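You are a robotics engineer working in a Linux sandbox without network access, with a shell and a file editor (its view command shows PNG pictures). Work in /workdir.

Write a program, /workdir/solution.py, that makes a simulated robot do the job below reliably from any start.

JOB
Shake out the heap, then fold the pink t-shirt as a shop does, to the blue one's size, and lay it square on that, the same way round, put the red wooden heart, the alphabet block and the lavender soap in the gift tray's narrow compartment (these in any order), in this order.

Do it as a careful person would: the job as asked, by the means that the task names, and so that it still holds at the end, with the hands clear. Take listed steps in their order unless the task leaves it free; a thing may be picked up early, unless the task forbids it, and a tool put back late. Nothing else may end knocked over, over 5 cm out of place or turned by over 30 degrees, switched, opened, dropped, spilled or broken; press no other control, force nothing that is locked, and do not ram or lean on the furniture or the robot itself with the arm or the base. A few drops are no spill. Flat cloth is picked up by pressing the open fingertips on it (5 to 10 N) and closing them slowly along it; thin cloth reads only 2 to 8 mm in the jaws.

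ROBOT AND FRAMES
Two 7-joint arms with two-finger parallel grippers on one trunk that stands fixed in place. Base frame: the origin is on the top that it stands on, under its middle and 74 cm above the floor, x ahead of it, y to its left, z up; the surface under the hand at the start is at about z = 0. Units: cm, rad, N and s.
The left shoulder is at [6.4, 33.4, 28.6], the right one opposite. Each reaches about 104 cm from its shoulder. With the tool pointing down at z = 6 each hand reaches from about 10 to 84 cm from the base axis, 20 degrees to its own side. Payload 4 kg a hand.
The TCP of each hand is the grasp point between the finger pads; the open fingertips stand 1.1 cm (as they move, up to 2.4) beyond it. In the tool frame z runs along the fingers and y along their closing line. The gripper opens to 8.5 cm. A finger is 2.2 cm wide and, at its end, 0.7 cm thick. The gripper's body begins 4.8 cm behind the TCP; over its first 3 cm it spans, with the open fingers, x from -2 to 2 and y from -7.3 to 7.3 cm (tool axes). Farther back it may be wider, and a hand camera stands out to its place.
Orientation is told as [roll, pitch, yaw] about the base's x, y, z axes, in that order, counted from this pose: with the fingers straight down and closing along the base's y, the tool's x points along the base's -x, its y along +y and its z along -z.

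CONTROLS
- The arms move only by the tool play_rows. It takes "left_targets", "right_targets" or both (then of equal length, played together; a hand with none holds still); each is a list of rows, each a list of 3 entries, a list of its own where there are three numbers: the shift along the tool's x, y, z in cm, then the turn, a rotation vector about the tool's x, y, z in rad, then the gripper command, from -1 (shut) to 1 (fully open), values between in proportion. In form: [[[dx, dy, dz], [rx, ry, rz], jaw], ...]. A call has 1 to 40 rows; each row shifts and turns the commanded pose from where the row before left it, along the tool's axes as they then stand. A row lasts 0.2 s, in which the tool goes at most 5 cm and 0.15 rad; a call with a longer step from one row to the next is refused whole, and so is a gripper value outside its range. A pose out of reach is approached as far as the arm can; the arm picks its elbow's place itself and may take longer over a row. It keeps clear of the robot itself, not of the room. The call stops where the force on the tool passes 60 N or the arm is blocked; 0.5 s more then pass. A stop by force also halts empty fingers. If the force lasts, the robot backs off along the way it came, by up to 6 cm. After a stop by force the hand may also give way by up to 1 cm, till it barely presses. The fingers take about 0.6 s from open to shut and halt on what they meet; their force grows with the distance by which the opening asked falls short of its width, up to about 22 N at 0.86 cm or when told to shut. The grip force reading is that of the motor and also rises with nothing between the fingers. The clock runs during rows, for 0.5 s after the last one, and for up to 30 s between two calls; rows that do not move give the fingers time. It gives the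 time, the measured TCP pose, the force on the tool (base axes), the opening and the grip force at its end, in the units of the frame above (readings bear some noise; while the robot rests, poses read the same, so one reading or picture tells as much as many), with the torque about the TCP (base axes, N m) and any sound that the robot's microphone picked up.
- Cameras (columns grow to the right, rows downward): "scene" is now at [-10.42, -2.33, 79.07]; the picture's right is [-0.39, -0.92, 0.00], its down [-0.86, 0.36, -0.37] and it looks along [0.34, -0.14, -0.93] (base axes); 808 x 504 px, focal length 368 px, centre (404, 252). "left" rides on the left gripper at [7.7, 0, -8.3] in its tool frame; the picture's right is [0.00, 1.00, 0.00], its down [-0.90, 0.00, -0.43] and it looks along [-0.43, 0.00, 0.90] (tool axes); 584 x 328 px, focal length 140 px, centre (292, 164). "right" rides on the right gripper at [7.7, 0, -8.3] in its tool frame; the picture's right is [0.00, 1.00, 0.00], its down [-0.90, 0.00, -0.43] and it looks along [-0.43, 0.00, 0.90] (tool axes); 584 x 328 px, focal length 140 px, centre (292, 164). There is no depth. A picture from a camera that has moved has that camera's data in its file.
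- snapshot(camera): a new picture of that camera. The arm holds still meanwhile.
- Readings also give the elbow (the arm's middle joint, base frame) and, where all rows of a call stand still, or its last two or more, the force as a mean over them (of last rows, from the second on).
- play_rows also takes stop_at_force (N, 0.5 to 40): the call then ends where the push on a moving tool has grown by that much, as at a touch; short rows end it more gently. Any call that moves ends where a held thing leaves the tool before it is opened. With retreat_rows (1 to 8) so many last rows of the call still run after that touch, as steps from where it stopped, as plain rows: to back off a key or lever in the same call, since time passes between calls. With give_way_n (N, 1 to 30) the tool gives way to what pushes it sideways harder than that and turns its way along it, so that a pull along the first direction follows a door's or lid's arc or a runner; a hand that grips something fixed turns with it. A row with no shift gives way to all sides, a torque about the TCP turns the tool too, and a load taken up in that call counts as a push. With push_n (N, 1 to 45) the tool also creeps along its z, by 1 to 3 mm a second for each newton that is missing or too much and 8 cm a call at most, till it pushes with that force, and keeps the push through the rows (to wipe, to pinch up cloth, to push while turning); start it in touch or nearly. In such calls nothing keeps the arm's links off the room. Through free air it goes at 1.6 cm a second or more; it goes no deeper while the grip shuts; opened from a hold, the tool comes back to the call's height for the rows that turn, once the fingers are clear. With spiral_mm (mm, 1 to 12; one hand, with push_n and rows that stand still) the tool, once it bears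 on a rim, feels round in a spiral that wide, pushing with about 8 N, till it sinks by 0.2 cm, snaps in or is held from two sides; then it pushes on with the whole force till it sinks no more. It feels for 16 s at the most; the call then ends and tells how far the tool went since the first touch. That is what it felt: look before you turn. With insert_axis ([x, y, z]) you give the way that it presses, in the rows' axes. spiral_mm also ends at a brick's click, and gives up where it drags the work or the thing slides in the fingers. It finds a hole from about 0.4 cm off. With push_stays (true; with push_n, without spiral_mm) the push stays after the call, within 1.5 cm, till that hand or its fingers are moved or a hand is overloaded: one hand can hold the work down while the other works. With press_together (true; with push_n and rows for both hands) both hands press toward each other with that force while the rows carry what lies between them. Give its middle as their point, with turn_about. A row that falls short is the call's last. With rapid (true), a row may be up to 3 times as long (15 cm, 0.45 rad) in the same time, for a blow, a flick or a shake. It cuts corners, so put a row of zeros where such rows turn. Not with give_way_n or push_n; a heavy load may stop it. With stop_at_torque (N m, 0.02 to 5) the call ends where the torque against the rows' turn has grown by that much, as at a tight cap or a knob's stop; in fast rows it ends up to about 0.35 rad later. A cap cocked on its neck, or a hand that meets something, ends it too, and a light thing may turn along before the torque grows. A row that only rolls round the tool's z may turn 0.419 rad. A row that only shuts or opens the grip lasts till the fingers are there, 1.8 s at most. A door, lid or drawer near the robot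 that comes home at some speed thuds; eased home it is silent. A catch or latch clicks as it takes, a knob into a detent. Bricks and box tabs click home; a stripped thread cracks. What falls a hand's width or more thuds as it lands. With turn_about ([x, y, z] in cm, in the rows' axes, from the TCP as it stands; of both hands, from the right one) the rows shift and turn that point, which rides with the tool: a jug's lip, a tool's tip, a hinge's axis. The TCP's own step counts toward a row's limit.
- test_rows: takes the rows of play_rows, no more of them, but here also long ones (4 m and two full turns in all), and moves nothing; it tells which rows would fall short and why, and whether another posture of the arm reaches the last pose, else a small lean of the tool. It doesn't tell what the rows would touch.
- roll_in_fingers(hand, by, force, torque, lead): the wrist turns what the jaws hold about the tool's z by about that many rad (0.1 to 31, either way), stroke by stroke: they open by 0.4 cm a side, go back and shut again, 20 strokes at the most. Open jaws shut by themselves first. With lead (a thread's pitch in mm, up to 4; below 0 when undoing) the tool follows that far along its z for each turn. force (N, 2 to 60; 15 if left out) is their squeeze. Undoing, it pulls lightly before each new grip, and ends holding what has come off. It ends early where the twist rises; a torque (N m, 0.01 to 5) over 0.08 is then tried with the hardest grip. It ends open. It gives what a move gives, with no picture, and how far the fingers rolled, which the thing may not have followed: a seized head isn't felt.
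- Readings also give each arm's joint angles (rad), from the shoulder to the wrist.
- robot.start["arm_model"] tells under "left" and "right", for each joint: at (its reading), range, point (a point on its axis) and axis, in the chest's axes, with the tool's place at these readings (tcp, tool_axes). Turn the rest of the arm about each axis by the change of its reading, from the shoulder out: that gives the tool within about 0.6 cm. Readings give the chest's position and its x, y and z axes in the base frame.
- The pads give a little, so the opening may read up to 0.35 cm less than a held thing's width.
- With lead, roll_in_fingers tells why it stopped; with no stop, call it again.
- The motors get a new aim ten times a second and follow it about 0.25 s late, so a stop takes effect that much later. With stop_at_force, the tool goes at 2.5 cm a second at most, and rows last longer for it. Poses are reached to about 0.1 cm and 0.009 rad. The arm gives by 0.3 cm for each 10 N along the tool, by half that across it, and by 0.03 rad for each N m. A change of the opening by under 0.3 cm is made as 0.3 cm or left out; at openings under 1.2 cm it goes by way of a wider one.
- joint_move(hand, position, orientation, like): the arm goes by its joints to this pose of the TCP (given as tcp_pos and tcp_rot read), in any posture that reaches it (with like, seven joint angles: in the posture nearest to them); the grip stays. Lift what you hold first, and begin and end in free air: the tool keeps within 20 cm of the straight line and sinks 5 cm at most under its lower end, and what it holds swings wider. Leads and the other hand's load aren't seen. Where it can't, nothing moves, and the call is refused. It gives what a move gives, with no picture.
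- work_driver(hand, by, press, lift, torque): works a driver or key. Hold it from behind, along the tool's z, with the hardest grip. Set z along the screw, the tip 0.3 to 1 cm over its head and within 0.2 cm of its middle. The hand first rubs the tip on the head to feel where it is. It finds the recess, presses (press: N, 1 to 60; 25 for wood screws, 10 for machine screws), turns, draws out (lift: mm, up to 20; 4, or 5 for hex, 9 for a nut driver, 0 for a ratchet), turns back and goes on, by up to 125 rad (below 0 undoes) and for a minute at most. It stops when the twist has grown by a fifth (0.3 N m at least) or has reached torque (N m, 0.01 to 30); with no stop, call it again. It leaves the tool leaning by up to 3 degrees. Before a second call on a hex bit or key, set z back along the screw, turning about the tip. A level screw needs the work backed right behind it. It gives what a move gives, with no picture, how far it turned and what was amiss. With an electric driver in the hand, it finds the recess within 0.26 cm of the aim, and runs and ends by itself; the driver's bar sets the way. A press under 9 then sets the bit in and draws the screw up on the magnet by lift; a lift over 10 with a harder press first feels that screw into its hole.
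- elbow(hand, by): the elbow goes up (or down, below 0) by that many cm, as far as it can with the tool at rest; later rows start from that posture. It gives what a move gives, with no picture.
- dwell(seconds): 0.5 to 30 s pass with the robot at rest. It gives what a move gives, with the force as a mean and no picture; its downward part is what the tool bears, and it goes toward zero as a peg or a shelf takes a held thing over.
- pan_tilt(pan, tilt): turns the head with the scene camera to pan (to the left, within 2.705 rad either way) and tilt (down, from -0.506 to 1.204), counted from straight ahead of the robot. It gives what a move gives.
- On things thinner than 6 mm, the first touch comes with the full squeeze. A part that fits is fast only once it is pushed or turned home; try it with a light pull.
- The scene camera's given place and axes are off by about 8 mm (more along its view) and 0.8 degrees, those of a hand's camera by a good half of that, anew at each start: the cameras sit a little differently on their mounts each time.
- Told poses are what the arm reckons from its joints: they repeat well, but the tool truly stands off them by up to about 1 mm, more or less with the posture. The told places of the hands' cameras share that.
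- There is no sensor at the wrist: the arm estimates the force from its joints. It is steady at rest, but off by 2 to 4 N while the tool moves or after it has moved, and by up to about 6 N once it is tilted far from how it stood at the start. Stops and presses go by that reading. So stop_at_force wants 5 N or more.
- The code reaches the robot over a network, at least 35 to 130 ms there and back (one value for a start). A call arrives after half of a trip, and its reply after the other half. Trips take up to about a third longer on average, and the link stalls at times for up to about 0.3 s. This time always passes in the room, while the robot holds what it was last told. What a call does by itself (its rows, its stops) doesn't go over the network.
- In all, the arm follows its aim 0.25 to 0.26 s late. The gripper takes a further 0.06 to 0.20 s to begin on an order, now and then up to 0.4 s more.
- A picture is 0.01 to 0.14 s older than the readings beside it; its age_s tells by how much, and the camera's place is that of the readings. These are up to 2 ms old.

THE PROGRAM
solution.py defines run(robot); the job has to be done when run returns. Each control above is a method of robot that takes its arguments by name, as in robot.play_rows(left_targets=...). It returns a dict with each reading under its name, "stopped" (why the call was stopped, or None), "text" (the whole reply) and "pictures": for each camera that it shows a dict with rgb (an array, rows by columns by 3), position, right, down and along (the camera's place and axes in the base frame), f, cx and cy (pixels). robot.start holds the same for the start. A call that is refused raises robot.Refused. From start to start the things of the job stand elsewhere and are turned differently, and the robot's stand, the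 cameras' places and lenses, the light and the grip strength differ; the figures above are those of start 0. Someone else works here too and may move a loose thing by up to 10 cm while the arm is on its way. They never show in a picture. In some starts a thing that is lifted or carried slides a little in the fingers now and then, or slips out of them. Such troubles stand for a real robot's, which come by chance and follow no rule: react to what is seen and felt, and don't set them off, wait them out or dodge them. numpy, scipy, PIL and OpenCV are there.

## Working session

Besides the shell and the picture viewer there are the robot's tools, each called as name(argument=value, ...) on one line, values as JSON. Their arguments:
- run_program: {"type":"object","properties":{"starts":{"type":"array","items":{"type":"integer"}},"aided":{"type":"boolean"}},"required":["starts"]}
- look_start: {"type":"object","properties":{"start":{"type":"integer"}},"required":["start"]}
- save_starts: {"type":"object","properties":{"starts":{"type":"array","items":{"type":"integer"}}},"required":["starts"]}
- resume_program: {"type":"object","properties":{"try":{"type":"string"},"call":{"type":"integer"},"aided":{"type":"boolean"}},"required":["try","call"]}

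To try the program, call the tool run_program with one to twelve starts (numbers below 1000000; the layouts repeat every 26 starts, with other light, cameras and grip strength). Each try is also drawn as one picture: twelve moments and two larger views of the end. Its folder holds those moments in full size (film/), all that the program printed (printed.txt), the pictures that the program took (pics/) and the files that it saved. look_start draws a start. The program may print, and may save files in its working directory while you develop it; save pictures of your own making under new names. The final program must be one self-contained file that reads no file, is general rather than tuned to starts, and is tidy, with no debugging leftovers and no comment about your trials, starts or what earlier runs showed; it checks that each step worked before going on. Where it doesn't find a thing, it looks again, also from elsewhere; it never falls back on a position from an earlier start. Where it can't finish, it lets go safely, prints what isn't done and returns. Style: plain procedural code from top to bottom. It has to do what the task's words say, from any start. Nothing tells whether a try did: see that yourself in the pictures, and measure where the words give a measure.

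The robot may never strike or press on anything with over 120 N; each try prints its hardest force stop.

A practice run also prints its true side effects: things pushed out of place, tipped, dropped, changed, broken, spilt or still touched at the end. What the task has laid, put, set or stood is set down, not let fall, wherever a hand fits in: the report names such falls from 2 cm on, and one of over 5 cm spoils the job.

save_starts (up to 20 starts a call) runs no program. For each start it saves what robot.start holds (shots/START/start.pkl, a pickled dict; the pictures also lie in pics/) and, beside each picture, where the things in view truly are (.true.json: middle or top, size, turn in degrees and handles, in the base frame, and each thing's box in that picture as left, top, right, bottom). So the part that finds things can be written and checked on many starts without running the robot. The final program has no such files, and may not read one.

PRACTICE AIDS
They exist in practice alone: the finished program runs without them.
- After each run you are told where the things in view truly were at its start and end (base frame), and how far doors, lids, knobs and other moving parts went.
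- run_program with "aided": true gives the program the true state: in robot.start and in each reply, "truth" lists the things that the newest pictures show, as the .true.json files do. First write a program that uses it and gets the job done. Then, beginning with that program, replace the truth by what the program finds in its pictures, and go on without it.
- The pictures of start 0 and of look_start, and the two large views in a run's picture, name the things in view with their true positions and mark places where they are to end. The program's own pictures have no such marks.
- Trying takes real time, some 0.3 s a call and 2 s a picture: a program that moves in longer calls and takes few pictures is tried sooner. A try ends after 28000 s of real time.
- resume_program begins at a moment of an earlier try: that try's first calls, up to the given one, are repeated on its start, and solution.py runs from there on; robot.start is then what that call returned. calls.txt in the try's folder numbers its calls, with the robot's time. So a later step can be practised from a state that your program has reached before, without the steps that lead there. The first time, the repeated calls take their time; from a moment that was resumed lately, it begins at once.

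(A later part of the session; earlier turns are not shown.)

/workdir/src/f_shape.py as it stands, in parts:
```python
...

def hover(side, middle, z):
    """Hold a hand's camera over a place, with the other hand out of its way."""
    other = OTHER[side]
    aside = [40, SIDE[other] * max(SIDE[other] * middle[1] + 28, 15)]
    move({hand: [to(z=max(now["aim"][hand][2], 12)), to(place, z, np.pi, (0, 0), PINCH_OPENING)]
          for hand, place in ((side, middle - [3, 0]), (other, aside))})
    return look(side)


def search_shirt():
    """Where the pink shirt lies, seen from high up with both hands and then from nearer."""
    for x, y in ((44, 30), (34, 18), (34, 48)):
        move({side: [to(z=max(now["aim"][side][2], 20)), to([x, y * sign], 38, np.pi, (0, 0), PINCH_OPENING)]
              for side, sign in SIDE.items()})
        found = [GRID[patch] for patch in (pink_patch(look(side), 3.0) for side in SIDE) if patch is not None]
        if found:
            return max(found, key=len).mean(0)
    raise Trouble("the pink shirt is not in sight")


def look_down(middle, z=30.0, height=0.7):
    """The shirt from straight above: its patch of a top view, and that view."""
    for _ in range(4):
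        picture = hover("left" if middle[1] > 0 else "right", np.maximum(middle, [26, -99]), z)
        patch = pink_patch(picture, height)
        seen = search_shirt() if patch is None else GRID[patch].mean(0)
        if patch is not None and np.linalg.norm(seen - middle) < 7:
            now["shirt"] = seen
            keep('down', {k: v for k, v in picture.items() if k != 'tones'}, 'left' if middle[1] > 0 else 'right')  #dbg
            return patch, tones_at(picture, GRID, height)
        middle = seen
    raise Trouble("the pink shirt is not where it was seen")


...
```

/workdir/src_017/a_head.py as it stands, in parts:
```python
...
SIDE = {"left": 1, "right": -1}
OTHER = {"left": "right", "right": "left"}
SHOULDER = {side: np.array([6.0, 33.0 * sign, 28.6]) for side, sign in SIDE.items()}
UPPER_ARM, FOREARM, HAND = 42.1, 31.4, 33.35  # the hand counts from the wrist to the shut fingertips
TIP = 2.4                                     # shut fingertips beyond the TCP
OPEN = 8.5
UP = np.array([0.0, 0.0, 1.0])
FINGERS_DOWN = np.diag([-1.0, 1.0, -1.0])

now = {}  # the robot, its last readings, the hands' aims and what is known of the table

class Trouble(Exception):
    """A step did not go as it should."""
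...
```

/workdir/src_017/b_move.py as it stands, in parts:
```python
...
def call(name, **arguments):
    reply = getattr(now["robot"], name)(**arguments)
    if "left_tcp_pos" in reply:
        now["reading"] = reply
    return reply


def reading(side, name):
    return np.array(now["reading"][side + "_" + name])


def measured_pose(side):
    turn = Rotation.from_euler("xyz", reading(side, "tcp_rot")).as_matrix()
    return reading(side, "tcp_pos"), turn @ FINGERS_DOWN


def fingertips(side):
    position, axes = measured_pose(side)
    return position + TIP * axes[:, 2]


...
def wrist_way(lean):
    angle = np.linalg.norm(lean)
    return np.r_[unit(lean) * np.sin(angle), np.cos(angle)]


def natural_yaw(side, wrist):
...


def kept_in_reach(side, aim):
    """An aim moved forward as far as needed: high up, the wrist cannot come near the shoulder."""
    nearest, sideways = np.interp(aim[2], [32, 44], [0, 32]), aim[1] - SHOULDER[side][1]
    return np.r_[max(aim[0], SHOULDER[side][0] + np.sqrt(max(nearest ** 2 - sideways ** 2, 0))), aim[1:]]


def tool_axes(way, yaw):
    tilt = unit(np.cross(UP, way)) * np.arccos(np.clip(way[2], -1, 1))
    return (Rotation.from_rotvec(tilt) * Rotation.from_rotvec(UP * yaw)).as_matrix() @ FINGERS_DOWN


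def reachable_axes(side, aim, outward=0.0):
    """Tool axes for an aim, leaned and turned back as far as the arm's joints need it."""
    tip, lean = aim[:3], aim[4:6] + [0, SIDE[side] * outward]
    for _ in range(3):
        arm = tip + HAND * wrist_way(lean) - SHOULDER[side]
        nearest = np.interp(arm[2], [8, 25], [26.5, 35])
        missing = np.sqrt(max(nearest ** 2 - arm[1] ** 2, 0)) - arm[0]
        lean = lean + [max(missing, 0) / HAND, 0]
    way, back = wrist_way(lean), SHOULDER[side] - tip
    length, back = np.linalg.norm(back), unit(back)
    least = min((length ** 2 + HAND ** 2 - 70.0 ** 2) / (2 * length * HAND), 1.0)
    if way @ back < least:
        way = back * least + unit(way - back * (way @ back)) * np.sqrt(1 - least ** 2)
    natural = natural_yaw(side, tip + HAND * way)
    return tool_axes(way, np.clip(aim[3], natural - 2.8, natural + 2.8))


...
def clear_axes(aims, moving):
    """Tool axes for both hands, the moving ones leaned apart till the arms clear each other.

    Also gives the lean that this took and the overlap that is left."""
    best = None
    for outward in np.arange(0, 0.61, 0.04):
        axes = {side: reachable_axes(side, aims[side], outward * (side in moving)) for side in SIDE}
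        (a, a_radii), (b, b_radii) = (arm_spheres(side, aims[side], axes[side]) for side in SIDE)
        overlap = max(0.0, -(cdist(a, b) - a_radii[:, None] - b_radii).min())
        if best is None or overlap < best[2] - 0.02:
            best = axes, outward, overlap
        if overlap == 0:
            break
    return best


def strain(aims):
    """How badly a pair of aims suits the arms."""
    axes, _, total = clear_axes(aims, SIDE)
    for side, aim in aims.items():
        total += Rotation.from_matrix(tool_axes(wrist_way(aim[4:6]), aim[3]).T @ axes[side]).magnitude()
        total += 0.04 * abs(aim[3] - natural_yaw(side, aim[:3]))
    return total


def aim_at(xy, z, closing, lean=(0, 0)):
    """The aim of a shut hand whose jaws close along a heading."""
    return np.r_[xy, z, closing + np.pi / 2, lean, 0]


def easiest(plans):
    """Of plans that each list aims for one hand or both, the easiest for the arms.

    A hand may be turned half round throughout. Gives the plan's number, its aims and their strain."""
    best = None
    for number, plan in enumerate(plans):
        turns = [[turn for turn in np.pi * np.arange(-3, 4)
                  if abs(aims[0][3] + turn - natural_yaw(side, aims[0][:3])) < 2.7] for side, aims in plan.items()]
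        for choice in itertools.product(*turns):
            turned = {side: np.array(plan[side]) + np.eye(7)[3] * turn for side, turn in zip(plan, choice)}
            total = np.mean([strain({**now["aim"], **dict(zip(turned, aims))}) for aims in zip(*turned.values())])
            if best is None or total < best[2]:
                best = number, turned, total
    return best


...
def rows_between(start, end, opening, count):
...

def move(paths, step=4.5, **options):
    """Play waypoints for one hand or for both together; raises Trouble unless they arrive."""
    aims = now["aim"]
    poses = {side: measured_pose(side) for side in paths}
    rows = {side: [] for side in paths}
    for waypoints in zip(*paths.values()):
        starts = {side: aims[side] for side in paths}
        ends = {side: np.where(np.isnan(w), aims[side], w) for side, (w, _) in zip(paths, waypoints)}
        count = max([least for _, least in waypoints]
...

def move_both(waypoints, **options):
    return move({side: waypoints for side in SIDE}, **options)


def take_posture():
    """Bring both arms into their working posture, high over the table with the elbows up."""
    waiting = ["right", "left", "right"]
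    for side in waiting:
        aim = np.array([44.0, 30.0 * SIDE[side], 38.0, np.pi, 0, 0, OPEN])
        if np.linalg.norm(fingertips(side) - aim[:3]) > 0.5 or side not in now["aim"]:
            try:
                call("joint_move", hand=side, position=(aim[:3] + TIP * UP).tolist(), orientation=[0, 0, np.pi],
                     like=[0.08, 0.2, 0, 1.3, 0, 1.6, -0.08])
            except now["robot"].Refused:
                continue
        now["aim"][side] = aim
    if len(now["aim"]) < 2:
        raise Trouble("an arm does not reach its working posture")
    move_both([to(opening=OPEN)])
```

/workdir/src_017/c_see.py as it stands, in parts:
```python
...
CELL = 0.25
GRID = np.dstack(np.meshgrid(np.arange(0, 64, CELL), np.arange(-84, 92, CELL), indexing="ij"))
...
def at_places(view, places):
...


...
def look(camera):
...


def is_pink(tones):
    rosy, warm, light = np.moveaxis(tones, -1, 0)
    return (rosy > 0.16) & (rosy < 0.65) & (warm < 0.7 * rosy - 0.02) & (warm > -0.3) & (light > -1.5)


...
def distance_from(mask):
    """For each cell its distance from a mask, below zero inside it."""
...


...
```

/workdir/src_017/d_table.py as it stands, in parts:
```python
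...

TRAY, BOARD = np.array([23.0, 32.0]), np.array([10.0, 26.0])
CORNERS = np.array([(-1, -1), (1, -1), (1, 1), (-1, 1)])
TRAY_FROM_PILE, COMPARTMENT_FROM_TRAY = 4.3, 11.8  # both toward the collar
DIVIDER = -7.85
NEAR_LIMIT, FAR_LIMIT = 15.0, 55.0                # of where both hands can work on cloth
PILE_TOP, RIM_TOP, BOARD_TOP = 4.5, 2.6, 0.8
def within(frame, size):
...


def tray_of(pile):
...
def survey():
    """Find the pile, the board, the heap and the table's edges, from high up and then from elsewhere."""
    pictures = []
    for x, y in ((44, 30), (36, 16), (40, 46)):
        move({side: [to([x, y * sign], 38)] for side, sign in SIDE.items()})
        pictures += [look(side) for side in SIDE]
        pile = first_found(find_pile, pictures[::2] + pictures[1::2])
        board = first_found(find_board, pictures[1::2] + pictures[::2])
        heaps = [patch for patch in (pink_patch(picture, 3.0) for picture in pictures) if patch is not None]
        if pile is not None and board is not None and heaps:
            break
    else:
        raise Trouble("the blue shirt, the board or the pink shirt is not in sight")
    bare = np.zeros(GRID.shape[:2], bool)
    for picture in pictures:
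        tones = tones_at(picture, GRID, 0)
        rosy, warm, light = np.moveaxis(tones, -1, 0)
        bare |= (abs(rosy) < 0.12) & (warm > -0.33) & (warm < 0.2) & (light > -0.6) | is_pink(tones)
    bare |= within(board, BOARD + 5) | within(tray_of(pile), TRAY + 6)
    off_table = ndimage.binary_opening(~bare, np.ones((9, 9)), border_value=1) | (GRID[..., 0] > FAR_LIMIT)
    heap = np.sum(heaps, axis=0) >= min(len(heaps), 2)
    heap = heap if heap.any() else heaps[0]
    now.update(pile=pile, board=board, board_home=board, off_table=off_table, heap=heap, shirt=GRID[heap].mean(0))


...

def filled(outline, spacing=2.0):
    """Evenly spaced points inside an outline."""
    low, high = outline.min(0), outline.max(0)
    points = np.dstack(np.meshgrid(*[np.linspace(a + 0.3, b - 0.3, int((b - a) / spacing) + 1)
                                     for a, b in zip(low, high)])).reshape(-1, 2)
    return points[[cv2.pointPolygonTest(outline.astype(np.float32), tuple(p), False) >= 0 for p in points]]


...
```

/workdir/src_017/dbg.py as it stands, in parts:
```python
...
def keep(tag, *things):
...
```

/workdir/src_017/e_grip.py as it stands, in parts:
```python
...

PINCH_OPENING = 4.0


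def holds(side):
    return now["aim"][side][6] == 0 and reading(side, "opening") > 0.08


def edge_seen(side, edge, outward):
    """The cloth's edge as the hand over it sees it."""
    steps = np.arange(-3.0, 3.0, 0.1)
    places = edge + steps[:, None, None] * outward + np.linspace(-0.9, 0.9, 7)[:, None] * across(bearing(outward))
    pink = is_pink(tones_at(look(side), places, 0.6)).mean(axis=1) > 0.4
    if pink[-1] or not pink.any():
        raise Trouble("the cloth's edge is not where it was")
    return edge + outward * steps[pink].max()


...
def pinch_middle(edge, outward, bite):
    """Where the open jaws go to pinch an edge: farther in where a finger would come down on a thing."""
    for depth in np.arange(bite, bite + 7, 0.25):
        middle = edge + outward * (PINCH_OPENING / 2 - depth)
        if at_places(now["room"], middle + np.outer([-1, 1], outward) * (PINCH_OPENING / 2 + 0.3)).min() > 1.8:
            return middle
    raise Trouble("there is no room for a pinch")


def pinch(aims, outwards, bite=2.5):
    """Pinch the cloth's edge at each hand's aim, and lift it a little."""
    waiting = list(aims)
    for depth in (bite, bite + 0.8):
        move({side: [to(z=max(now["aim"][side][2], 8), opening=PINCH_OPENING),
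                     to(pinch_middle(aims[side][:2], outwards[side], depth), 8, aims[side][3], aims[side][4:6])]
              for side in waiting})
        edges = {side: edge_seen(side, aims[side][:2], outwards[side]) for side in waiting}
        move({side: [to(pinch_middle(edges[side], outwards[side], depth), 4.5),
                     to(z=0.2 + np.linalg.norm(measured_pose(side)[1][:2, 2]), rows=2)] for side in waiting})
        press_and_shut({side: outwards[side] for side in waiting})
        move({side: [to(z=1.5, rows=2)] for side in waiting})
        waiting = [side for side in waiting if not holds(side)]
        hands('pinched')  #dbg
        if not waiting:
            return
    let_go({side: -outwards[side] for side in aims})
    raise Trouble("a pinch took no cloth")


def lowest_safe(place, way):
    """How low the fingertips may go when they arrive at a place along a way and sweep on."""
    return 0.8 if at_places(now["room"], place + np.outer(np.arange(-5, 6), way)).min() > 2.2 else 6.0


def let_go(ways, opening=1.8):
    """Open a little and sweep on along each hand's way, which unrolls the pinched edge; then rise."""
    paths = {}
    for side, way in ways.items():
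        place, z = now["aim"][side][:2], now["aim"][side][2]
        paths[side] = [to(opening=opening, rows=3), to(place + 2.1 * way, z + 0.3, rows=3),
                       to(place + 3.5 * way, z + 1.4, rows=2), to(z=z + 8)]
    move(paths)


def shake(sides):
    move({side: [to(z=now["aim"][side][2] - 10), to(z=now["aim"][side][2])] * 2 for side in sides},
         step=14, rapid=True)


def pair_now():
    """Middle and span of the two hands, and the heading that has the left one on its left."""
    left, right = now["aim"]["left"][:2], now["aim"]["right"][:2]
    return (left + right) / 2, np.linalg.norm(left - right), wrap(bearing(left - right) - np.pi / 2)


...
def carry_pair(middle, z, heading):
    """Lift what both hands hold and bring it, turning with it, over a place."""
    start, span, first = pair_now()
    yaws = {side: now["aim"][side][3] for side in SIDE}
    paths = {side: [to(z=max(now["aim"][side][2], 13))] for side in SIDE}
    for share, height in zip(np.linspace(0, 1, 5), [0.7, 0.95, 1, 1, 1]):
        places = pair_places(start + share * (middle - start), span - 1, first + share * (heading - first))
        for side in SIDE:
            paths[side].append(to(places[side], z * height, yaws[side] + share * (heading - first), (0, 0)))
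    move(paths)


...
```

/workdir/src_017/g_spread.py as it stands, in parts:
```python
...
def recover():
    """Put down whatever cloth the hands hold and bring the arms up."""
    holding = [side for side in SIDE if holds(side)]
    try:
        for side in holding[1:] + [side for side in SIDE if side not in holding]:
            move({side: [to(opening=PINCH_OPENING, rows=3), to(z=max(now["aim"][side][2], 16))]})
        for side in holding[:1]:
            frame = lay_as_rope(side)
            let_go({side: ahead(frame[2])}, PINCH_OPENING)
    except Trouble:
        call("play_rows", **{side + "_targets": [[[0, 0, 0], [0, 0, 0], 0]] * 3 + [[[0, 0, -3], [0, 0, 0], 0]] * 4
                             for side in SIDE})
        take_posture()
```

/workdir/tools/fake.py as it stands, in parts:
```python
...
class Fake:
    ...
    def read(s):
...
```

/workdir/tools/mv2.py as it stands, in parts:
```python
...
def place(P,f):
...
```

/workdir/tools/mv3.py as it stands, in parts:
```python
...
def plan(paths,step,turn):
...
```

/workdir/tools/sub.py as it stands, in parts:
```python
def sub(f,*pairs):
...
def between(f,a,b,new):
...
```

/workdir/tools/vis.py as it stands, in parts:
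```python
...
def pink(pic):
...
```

View /workdir/out/m.png

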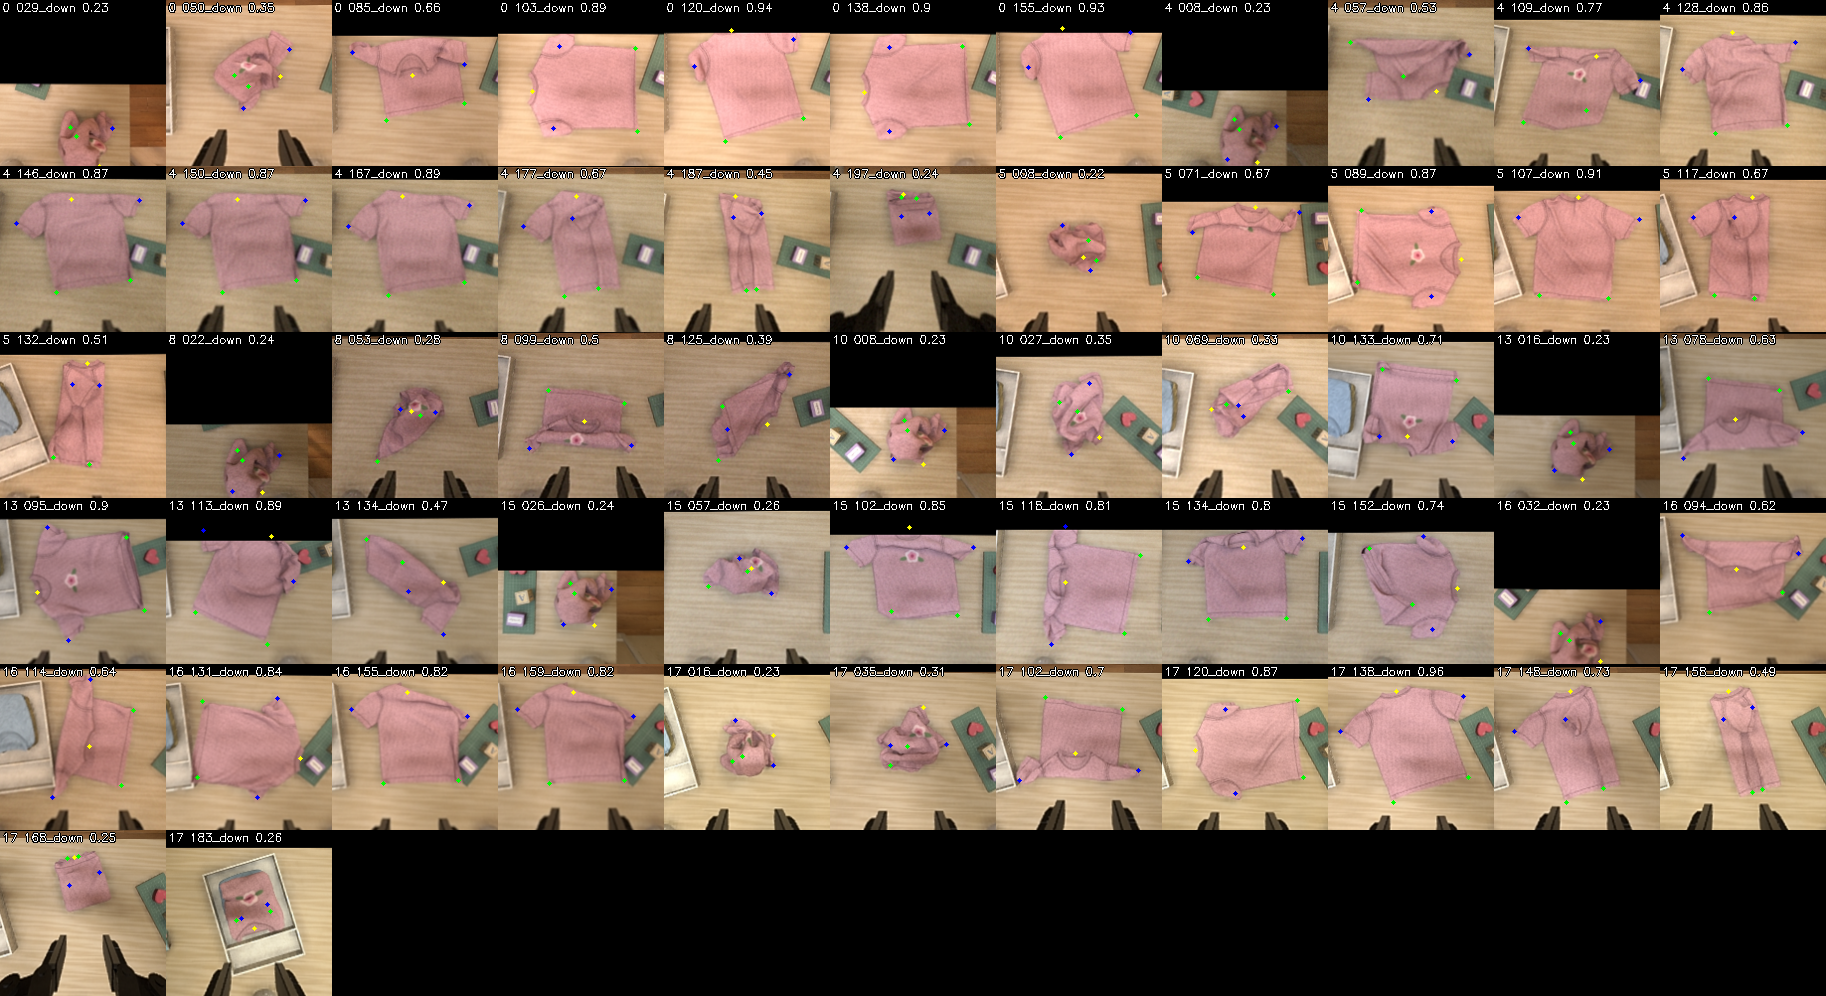

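```bash
cd /workdir; cat > /tmp/ed1.py <<'E'
exec(open('/workdir/tools/sub.py').read())
sub('src/a_head.py','''FINGERS_DOWN = np.diag([-1.0, 1.0, -1.0])
''','''FINGERS_DOWN = np.diag([-1.0, 1.0, -1.0])
CORNERS = np.array([(-1, -1), (1, -1), (1, 1), (-1, 1)])
''')
sub('src/d_table.py','''CORNERS = np.array([(-1, -1), (1, -1), (1, 1), (-1, 1)])
''','')
sub('src/b_move.py','''    reply = getattr(now["robot"], name)(**arguments)
''','''    try:
        reply = getattr(now["robot"], name)(**arguments)
    except now["robot"].Refused as refusal:
        raise Trouble(refusal)
''',
'''            except now["robot"].Refused:
                continue''','''            except Trouble:
                continue''')
between('src/b_move.py','def kept_in_reach','def tool_axes','''def nearest_x(side, y, radius):
    """The least x at which a place keeps a given distance from the upright through a shoulder."""
    return SHOULDER[side][0] + np.sqrt(max(radius ** 2 - (y - SHOULDER[side][1]) ** 2, 0))


def kept_in_reach(side, aim):
    """An aim moved forward as far as needed: high up, the wrist cannot come near the shoulder."""
    return np.r_[max(aim[0], nearest_x(side, aim[1], np.interp(aim[2], [32, 44], [0, 32]))), aim[1:]]


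''')
sub('src/b_move.py','''        arm = tip + HAND * wrist_way(lean) - SHOULDER[side]
        nearest = np.interp(arm[2], [8, 25], [26.5, 35])
        missing = np.sqrt(max(nearest ** 2 - arm[1] ** 2, 0)) - arm[0]
''','''        wrist = tip + HAND * wrist_way(lean)
        missing = nearest_x(side, wrist[1], np.interp(wrist[2], [36, 53], [25.5, 35])) - wrist[0]
''','natural - 2.8, natural + 2.8','natural - 2.9, natural + 2.9')
between('src/b_move.py','def strain','def aim_at','''def lift_needed(aim, axes, sweep=(0, 0)):
    """How far a hand must rise at an aim, and on a sweep through it, to clear what is on the table."""
    x, y, z = axes.T
    points = aim[:3] + np.vstack([CORNERS @ [1.1 * x, (aim[6] / 2 + 0.5) * y],
                                  CORNERS @ [2 * x, (aim[6] / 3 + 4.5) * y] - 6.5 * z,
                                  CORNERS @ [2 * x, 2 * y] + 7.7 * x - 9.2 * z])
    places = points[:, :2] + np.linspace(-1, 1, 7)[:, None, None] * sweep
    return max((at_places(now["height"], places) - points[:, 2]).max(), 0)


def strain(plan):
    """How badly aims for one hand or both suit the arms; an empty hand with no aim counts as out of the way."""
    away = {side: np.array([40, 75 * sign, 30, np.pi, 0, 0, 0]) for side, sign in SIDE.items()}
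    axes, _, total = clear_axes({side: plan.get(side, now["aim"][side] if holds(side) else away[side])
                                 for side in SIDE}, plan)
    for side, aim in plan.items():
        total += Rotation.from_matrix(tool_axes(wrist_way(aim[4:6]), aim[3]).T @ axes[side]).magnitude()
        total += 0.04 * abs(aim[3] - natural_yaw(side, aim[:3])) + 0.2 * lift_needed(aim, axes[side])
    return total


''')
sub('src/b_move.py','strain({**now["aim"], **dict(zip(turned, aims))})','strain(dict(zip(turned, aims)))',
'''    return best


def to(''','''    if best is None:
        raise Trouble("the hands cannot take hold there")
    return best


def to(''',
'''def measured_pose''','''def holds(side):
    return now["aim"][side][6] == 0 and reading(side, "opening") > 0.08


def measured_pose''')
between('src/b_move.py','def move(','def move_both','''def move(paths, step=4.5, may_stop=False, **options):
    """Play waypoints for one hand or for both together, over what is in their way; gives why it stopped."""
    aims = now["aim"]
    poses = {side: measured_pose(side) for side in paths}
    rows = {side: [] for side in paths}
    for waypoints in zip(*paths.values()):
        starts = {side: aims[side] for side in paths}
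        ways = {side: np.nan_to_num(waypoint - aims[side]) for side, (waypoint, _) in zip(paths, waypoints)}
        count = int(np.ceil(max([least for _, least in waypoints]
                                + [np.linalg.norm(way[:3]) / step * 1.04 for way in ways.values()]
                                + [np.linalg.norm(way[3:6]) / 0.135 for way in ways.values()])))
        for share in np.linspace(0, 1, count + 1)[1:]:
            aims.update({s: kept_in_reach(s, starts[s] + share * ways[s]) for s in paths})
            axes = clear_axes(aims, paths)[0]
            tips = {s: aims[s][:3] + UP * lift_needed(aims[s], axes[s], ways[s][:2] / count) for s in paths}
            nexts = {s: (tips[s] - TIP * axes[s][:, 2], axes[s]) for s in paths}
            parts = max(max(np.linalg.norm(nexts[s][0] - poses[s][0]) / (step * 1.05), 0.5,
                            Rotation.from_matrix(poses[s][1].T @ axes[s]).magnitude() / 0.148) for s in paths)
            for side in paths:
                rows[side] += rows_between(poses[side], nexts[side], aims[side][6], int(np.ceil(parts)))
            poses = nexts
    for first in range(0, len(rows[side]), 40):
        stopped = call("play_rows", **{s + "_targets": rows[s][first:first + 40] for s in paths}, **options)["stopped"]
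        if stopped:
            break
    short = max(np.linalg.norm(fingertips(side) - tips[side]) for side in paths)
    for side in paths:
        aims[side][:3] = fingertips(side) if stopped or short > 2.0 else tips[side]
    if stopped and not may_stop or not stopped and short > 2.0:
        raise Trouble(stopped or "a hand fell short by %.0f cm" % short)
    return stopped


def lower(side, force=7):
    """Lower a hand to what lies under it, or till it touches; gives the height at which its fingertips end."""
    move({side: [to(z=0)]}, may_stop=True, stop_at_force=force)
    return fingertips(side)[2]


def rise(side, z):
    """A waypoint straight up to at least a height."""
    return to(z=max(now["aim"][side][2], z))


def step_aside(side, *places, z=30.0):
    """Take an empty hand up and out of the way of places."""
    y = SIDE[side] * max([15] + [SIDE[side] * place[1] + 27 for place in places])
    move({side: [rise(side, 14), to([40, y], z, np.pi, (0, 0), PINCH_OPENING)]})


def nearer_hand(place):
    return "left" if place[1] > 0 else "right"


''')
between('src/b_move.py','def move_both','def take_posture','')
sub('src/b_move.py','    move_both([to(opening=OPEN)])','    move({side: [to(opening=OPEN)] for side in SIDE})')
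sub('src/a_head.py','OPEN = 8.5\n','OPEN, PINCH_OPENING = 8.5, 4.0\n')

# seeing
sub('src/c_see.py','''def is_pink''','''def hover(place, z, side=None):
    """A picture from a hand held upright over a place, with the other hand out of its way."""
    side = side or nearer_hand(place)
    other = OTHER[side]
    over = [max(place[0] - 3, nearest_x(side, place[1], np.interp(z, [3, 20], [25.5, 35])), 20), place[1]]
    aside = [42, SIDE[other] * max(SIDE[other] * place[1] + 28, 15)]
    move({side: [rise(side, 14), to(over, z, np.pi, (0, 0), OPEN)],
          other: [rise(other, 14), to(aside, 30, np.pi, (0, 0), PINCH_OPENING)]})
    picture = look(side)
    keep('hover', {k: v for k, v in picture.items() if k != 'tones'}, side)  #dbg
    return picture


def is_pink''')
between('src/f_shape.py','def hover','def search_shirt','')
sub('src/f_shape.py','''to(z=max(now["aim"][side][2], 20)), to([x, y * sign], 38, np.pi, (0, 0), PINCH_OPENING)''','''rise(side, 20), to([x, y * sign], 38, np.pi, (0, 0), OPEN)''',
'''hover("left" if middle[1] > 0 else "right", np.maximum(middle, [26, -99]), z)''','hover(middle, z)',
'''            keep('down', {k: v for k, v in picture.items() if k != 'tones'}, 'left' if middle[1] > 0 else 'right')  #dbg
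''','''            os.rename("s%03d_hover.pkl" % now['n'], "s%03d_down.pkl" % now['n'])  #dbg
''')

# table
between('src/d_table.py','    heap = np.sum','def filled','''    now.update(pile=pile, board=board, board_home=board, off_table=off_table, shirt=GRID[max(heaps, key=np.sum)].mean(0))


def map_heights(*things):
    """Note how low a hand may go at each cell, given things as (frame, size, least height)."""
    now["height"] = np.full(GRID.shape[:2], 0.15)
    for frame, size, height in things:
        now["height"] = np.maximum(now["height"], height * within(frame, size))


def map_table(board_margin=0.0):
    """Note for work on cloth each cell's height, its room to the nearest thing and how bad it is to lay cloth there."""
    board, tray = now["board"], tray_of(now["pile"])
    map_heights((board, BOARD + 2, BOARD_TOP + 0.5), (board, BOARD - 2, BOARD_TOP + 4.2),
                (tray, TRAY + 2, RIM_TOP + 0.6), (now["pile"], PILE + 2, PILE_TOP + 0.5))
    on_board, on_tray = within(board, BOARD + 2 * board_margin), within(tray, TRAY)
    cost = 10.0 * now["off_table"]
    cost[on_board], cost[on_tray], cost[within(board, BOARD - 4)] = 1.0, 2.5, 5.0
    cost[GRID[..., 0] < NEAR_LIMIT] = 3.0
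    now.update(room=distance_from(within(board, BOARD) | on_tray),
               cost=ndimage.gaussian_filter(cost, 1.5 / CELL, mode="nearest"))


''')
sub('src/d_table.py','TRAY, BOARD = np.array([23.0, 32.0]), np.array([10.0, 26.0])','TRAY, BOARD, PILE = np.array([23.0, 32.0]), np.array([10.0, 26.0]), np.array([16.3, 17.8])',
'''        pictures += [look(side) for side in SIDE]
''','''        pictures += [look(side) for side in SIDE]
        keep('survey', *[{k: v for k, v in p.items() if k != 'tones'} for p in pictures[-2:]])  #dbg
''')

# gripping
between('src/e_grip.py','PINCH_OPENING = 4.0','def edge_seen','')
sub('src/e_grip.py','''    if pink[-1] or not pink.any():
        raise Trouble("the cloth's edge is not where it was")
    return edge + outward * steps[pink].max()''','''    if not pink.any():
        raise Trouble("the cloth's edge is not where it was")
    return edge if pink[-1] else edge + outward * steps[pink].max()''','.min() > 1.8:','.min() > 2.2:',
'to(z=max(now["aim"][side][2], 8), opening=PINCH_OPENING),','rise(side, 8),',
'''8, aims[side][3], aims[side][4:6])]''','''8, aims[side][3], aims[side][4:6], PINCH_OPENING)]''',
'''4.5),
                     to(z=0.2 + np.linalg.norm(measured_pose(side)[1][:2, 2]), rows=2)] for side in waiting})
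''','''4.5), to(z=0.2, rows=2)]
              for side in waiting})
        if max(fingertips(side)[2] for side in waiting) > 2.4:
            raise Trouble("a thing is in the way of a pinch")
''','''move({side: [to(z=1.5, rows=2)] for side in waiting})''','''move({side: [to(z=now["aim"][side][2] + 1.4, rows=2)] for side in waiting}, may_stop=True)''',
'to(z=max(now["aim"][side][2], 13))','rise(side, 13)')
between('src/e_grip.py','def lowest_safe','def let_go','')
between('src/e_grip.py','def shake','def pair_now','''def shake(sides, stroke=(0, 0, -13)):
    paths = {}
    for side in sides:
        start = now["aim"][side][:3]
        paths[side] = [to(place[:2], place[2]) for place in [start + stroke, start + stroke, start, start] * 2]
    move(paths, step=14, rapid=True)


''')
E
python3 /tmp/ed1.py; sed -n 1,60p src/e_grip.py
```

```text
# ---------------------------------------------------------------- taking hold of cloth and letting go

def edge_seen(side, edge, outward):
    """The cloth's edge as the hand over it sees it."""
    steps = np.arange(-3.0, 3.0, 0.1)
    places = edge + steps[:, None, None] * outward + np.linspace(-0.9, 0.9, 7)[:, None] * across(bearing(outward))
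    pink = is_pink(tones_at(look(side), places, 0.6)).mean(axis=1) > 0.4
    if not pink.any():
        raise Trouble("the cloth's edge is not where it was")
    return edge if pink[-1] else edge + outward * steps[pink].max()


def press_and_shut(outwards):
    """Press the fingertips down and shut the jaws so that the finger on the cloth stays where it is."""
    rows = {}
    for side, outward in outwards.items():
        shift = (measured_pose(side)[1].T @ np.r_[-outward, 0] * PINCH_OPENING / 8).tolist()
        still = [0, 0, 0]
        rows[side + "_targets"] = ([[still, still, jaw(PINCH_OPENING)]] * 2
                                   + [[shift, still, jaw(PINCH_OPENING * k / 4)] for k in (3, 2, 1, 0)]
                                   + [[still, still, -1]])
    call("play_rows", push_n=7, **rows)
    for side in outwards:
        now["aim"][side][[0, 1, 2, 6]] = *fingertips(side), 0


def pinch_middle(edge, outward, bite):
    """Where the open jaws go to pinch an edge: farther in where a finger would come down on a thing."""
    for depth in np.arange(bite, bite + 7, 0.25):
        middle = edge + outward * (PINCH_OPENING / 2 - depth)
        if at_places(now["room"], middle + np.outer([-1, 1], outward) * (PINCH_OPENING / 2 + 0.3)).min() > 2.2:
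            return middle
    raise Trouble("there is no room for a pinch")


def pinch(aims, outwards, bite=2.5):
    """Pinch the cloth's edge at each hand's aim, and lift it a little."""
    waiting = list(aims)
    for depth in (bite, bite + 0.8):
        move({side: [rise(side, 8),
                     to(pinch_middle(aims[side][:2], outwards[side], depth), 8, aims[side][3], aims[side][4:6], PINCH_OPENING)]
              for side in waiting})
        edges = {side: edge_seen(side, aims[side][:2], outwards[side]) for side in waiting}
        move({side: [to(pinch_middle(edges[side], outwards[side], depth), 4.5), to(z=0.2, rows=2)]
              for side in waiting})
        if max(fingertips(side)[2] for side in waiting) > 2.4:
            raise Trouble("a thing is in the way of a pinch")
        press_and_shut({side: outwards[side] for side in waiting})
        move({side: [to(z=now["aim"][side][2] + 1.4, rows=2)] for side in waiting}, may_stop=True)
        waiting = [side for side in waiting if not holds(side)]
        hands('pinched')  #dbg
        if not waiting:
            return
    let_go({side: -outwards[side] for side in aims})
    raise Trouble("a pinch took no cloth")


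def let_go(ways, opening=1.8):
    """Open a little and sweep on along each hand's way, which unrolls the pinched edge; then rise."""
    paths = {}
```

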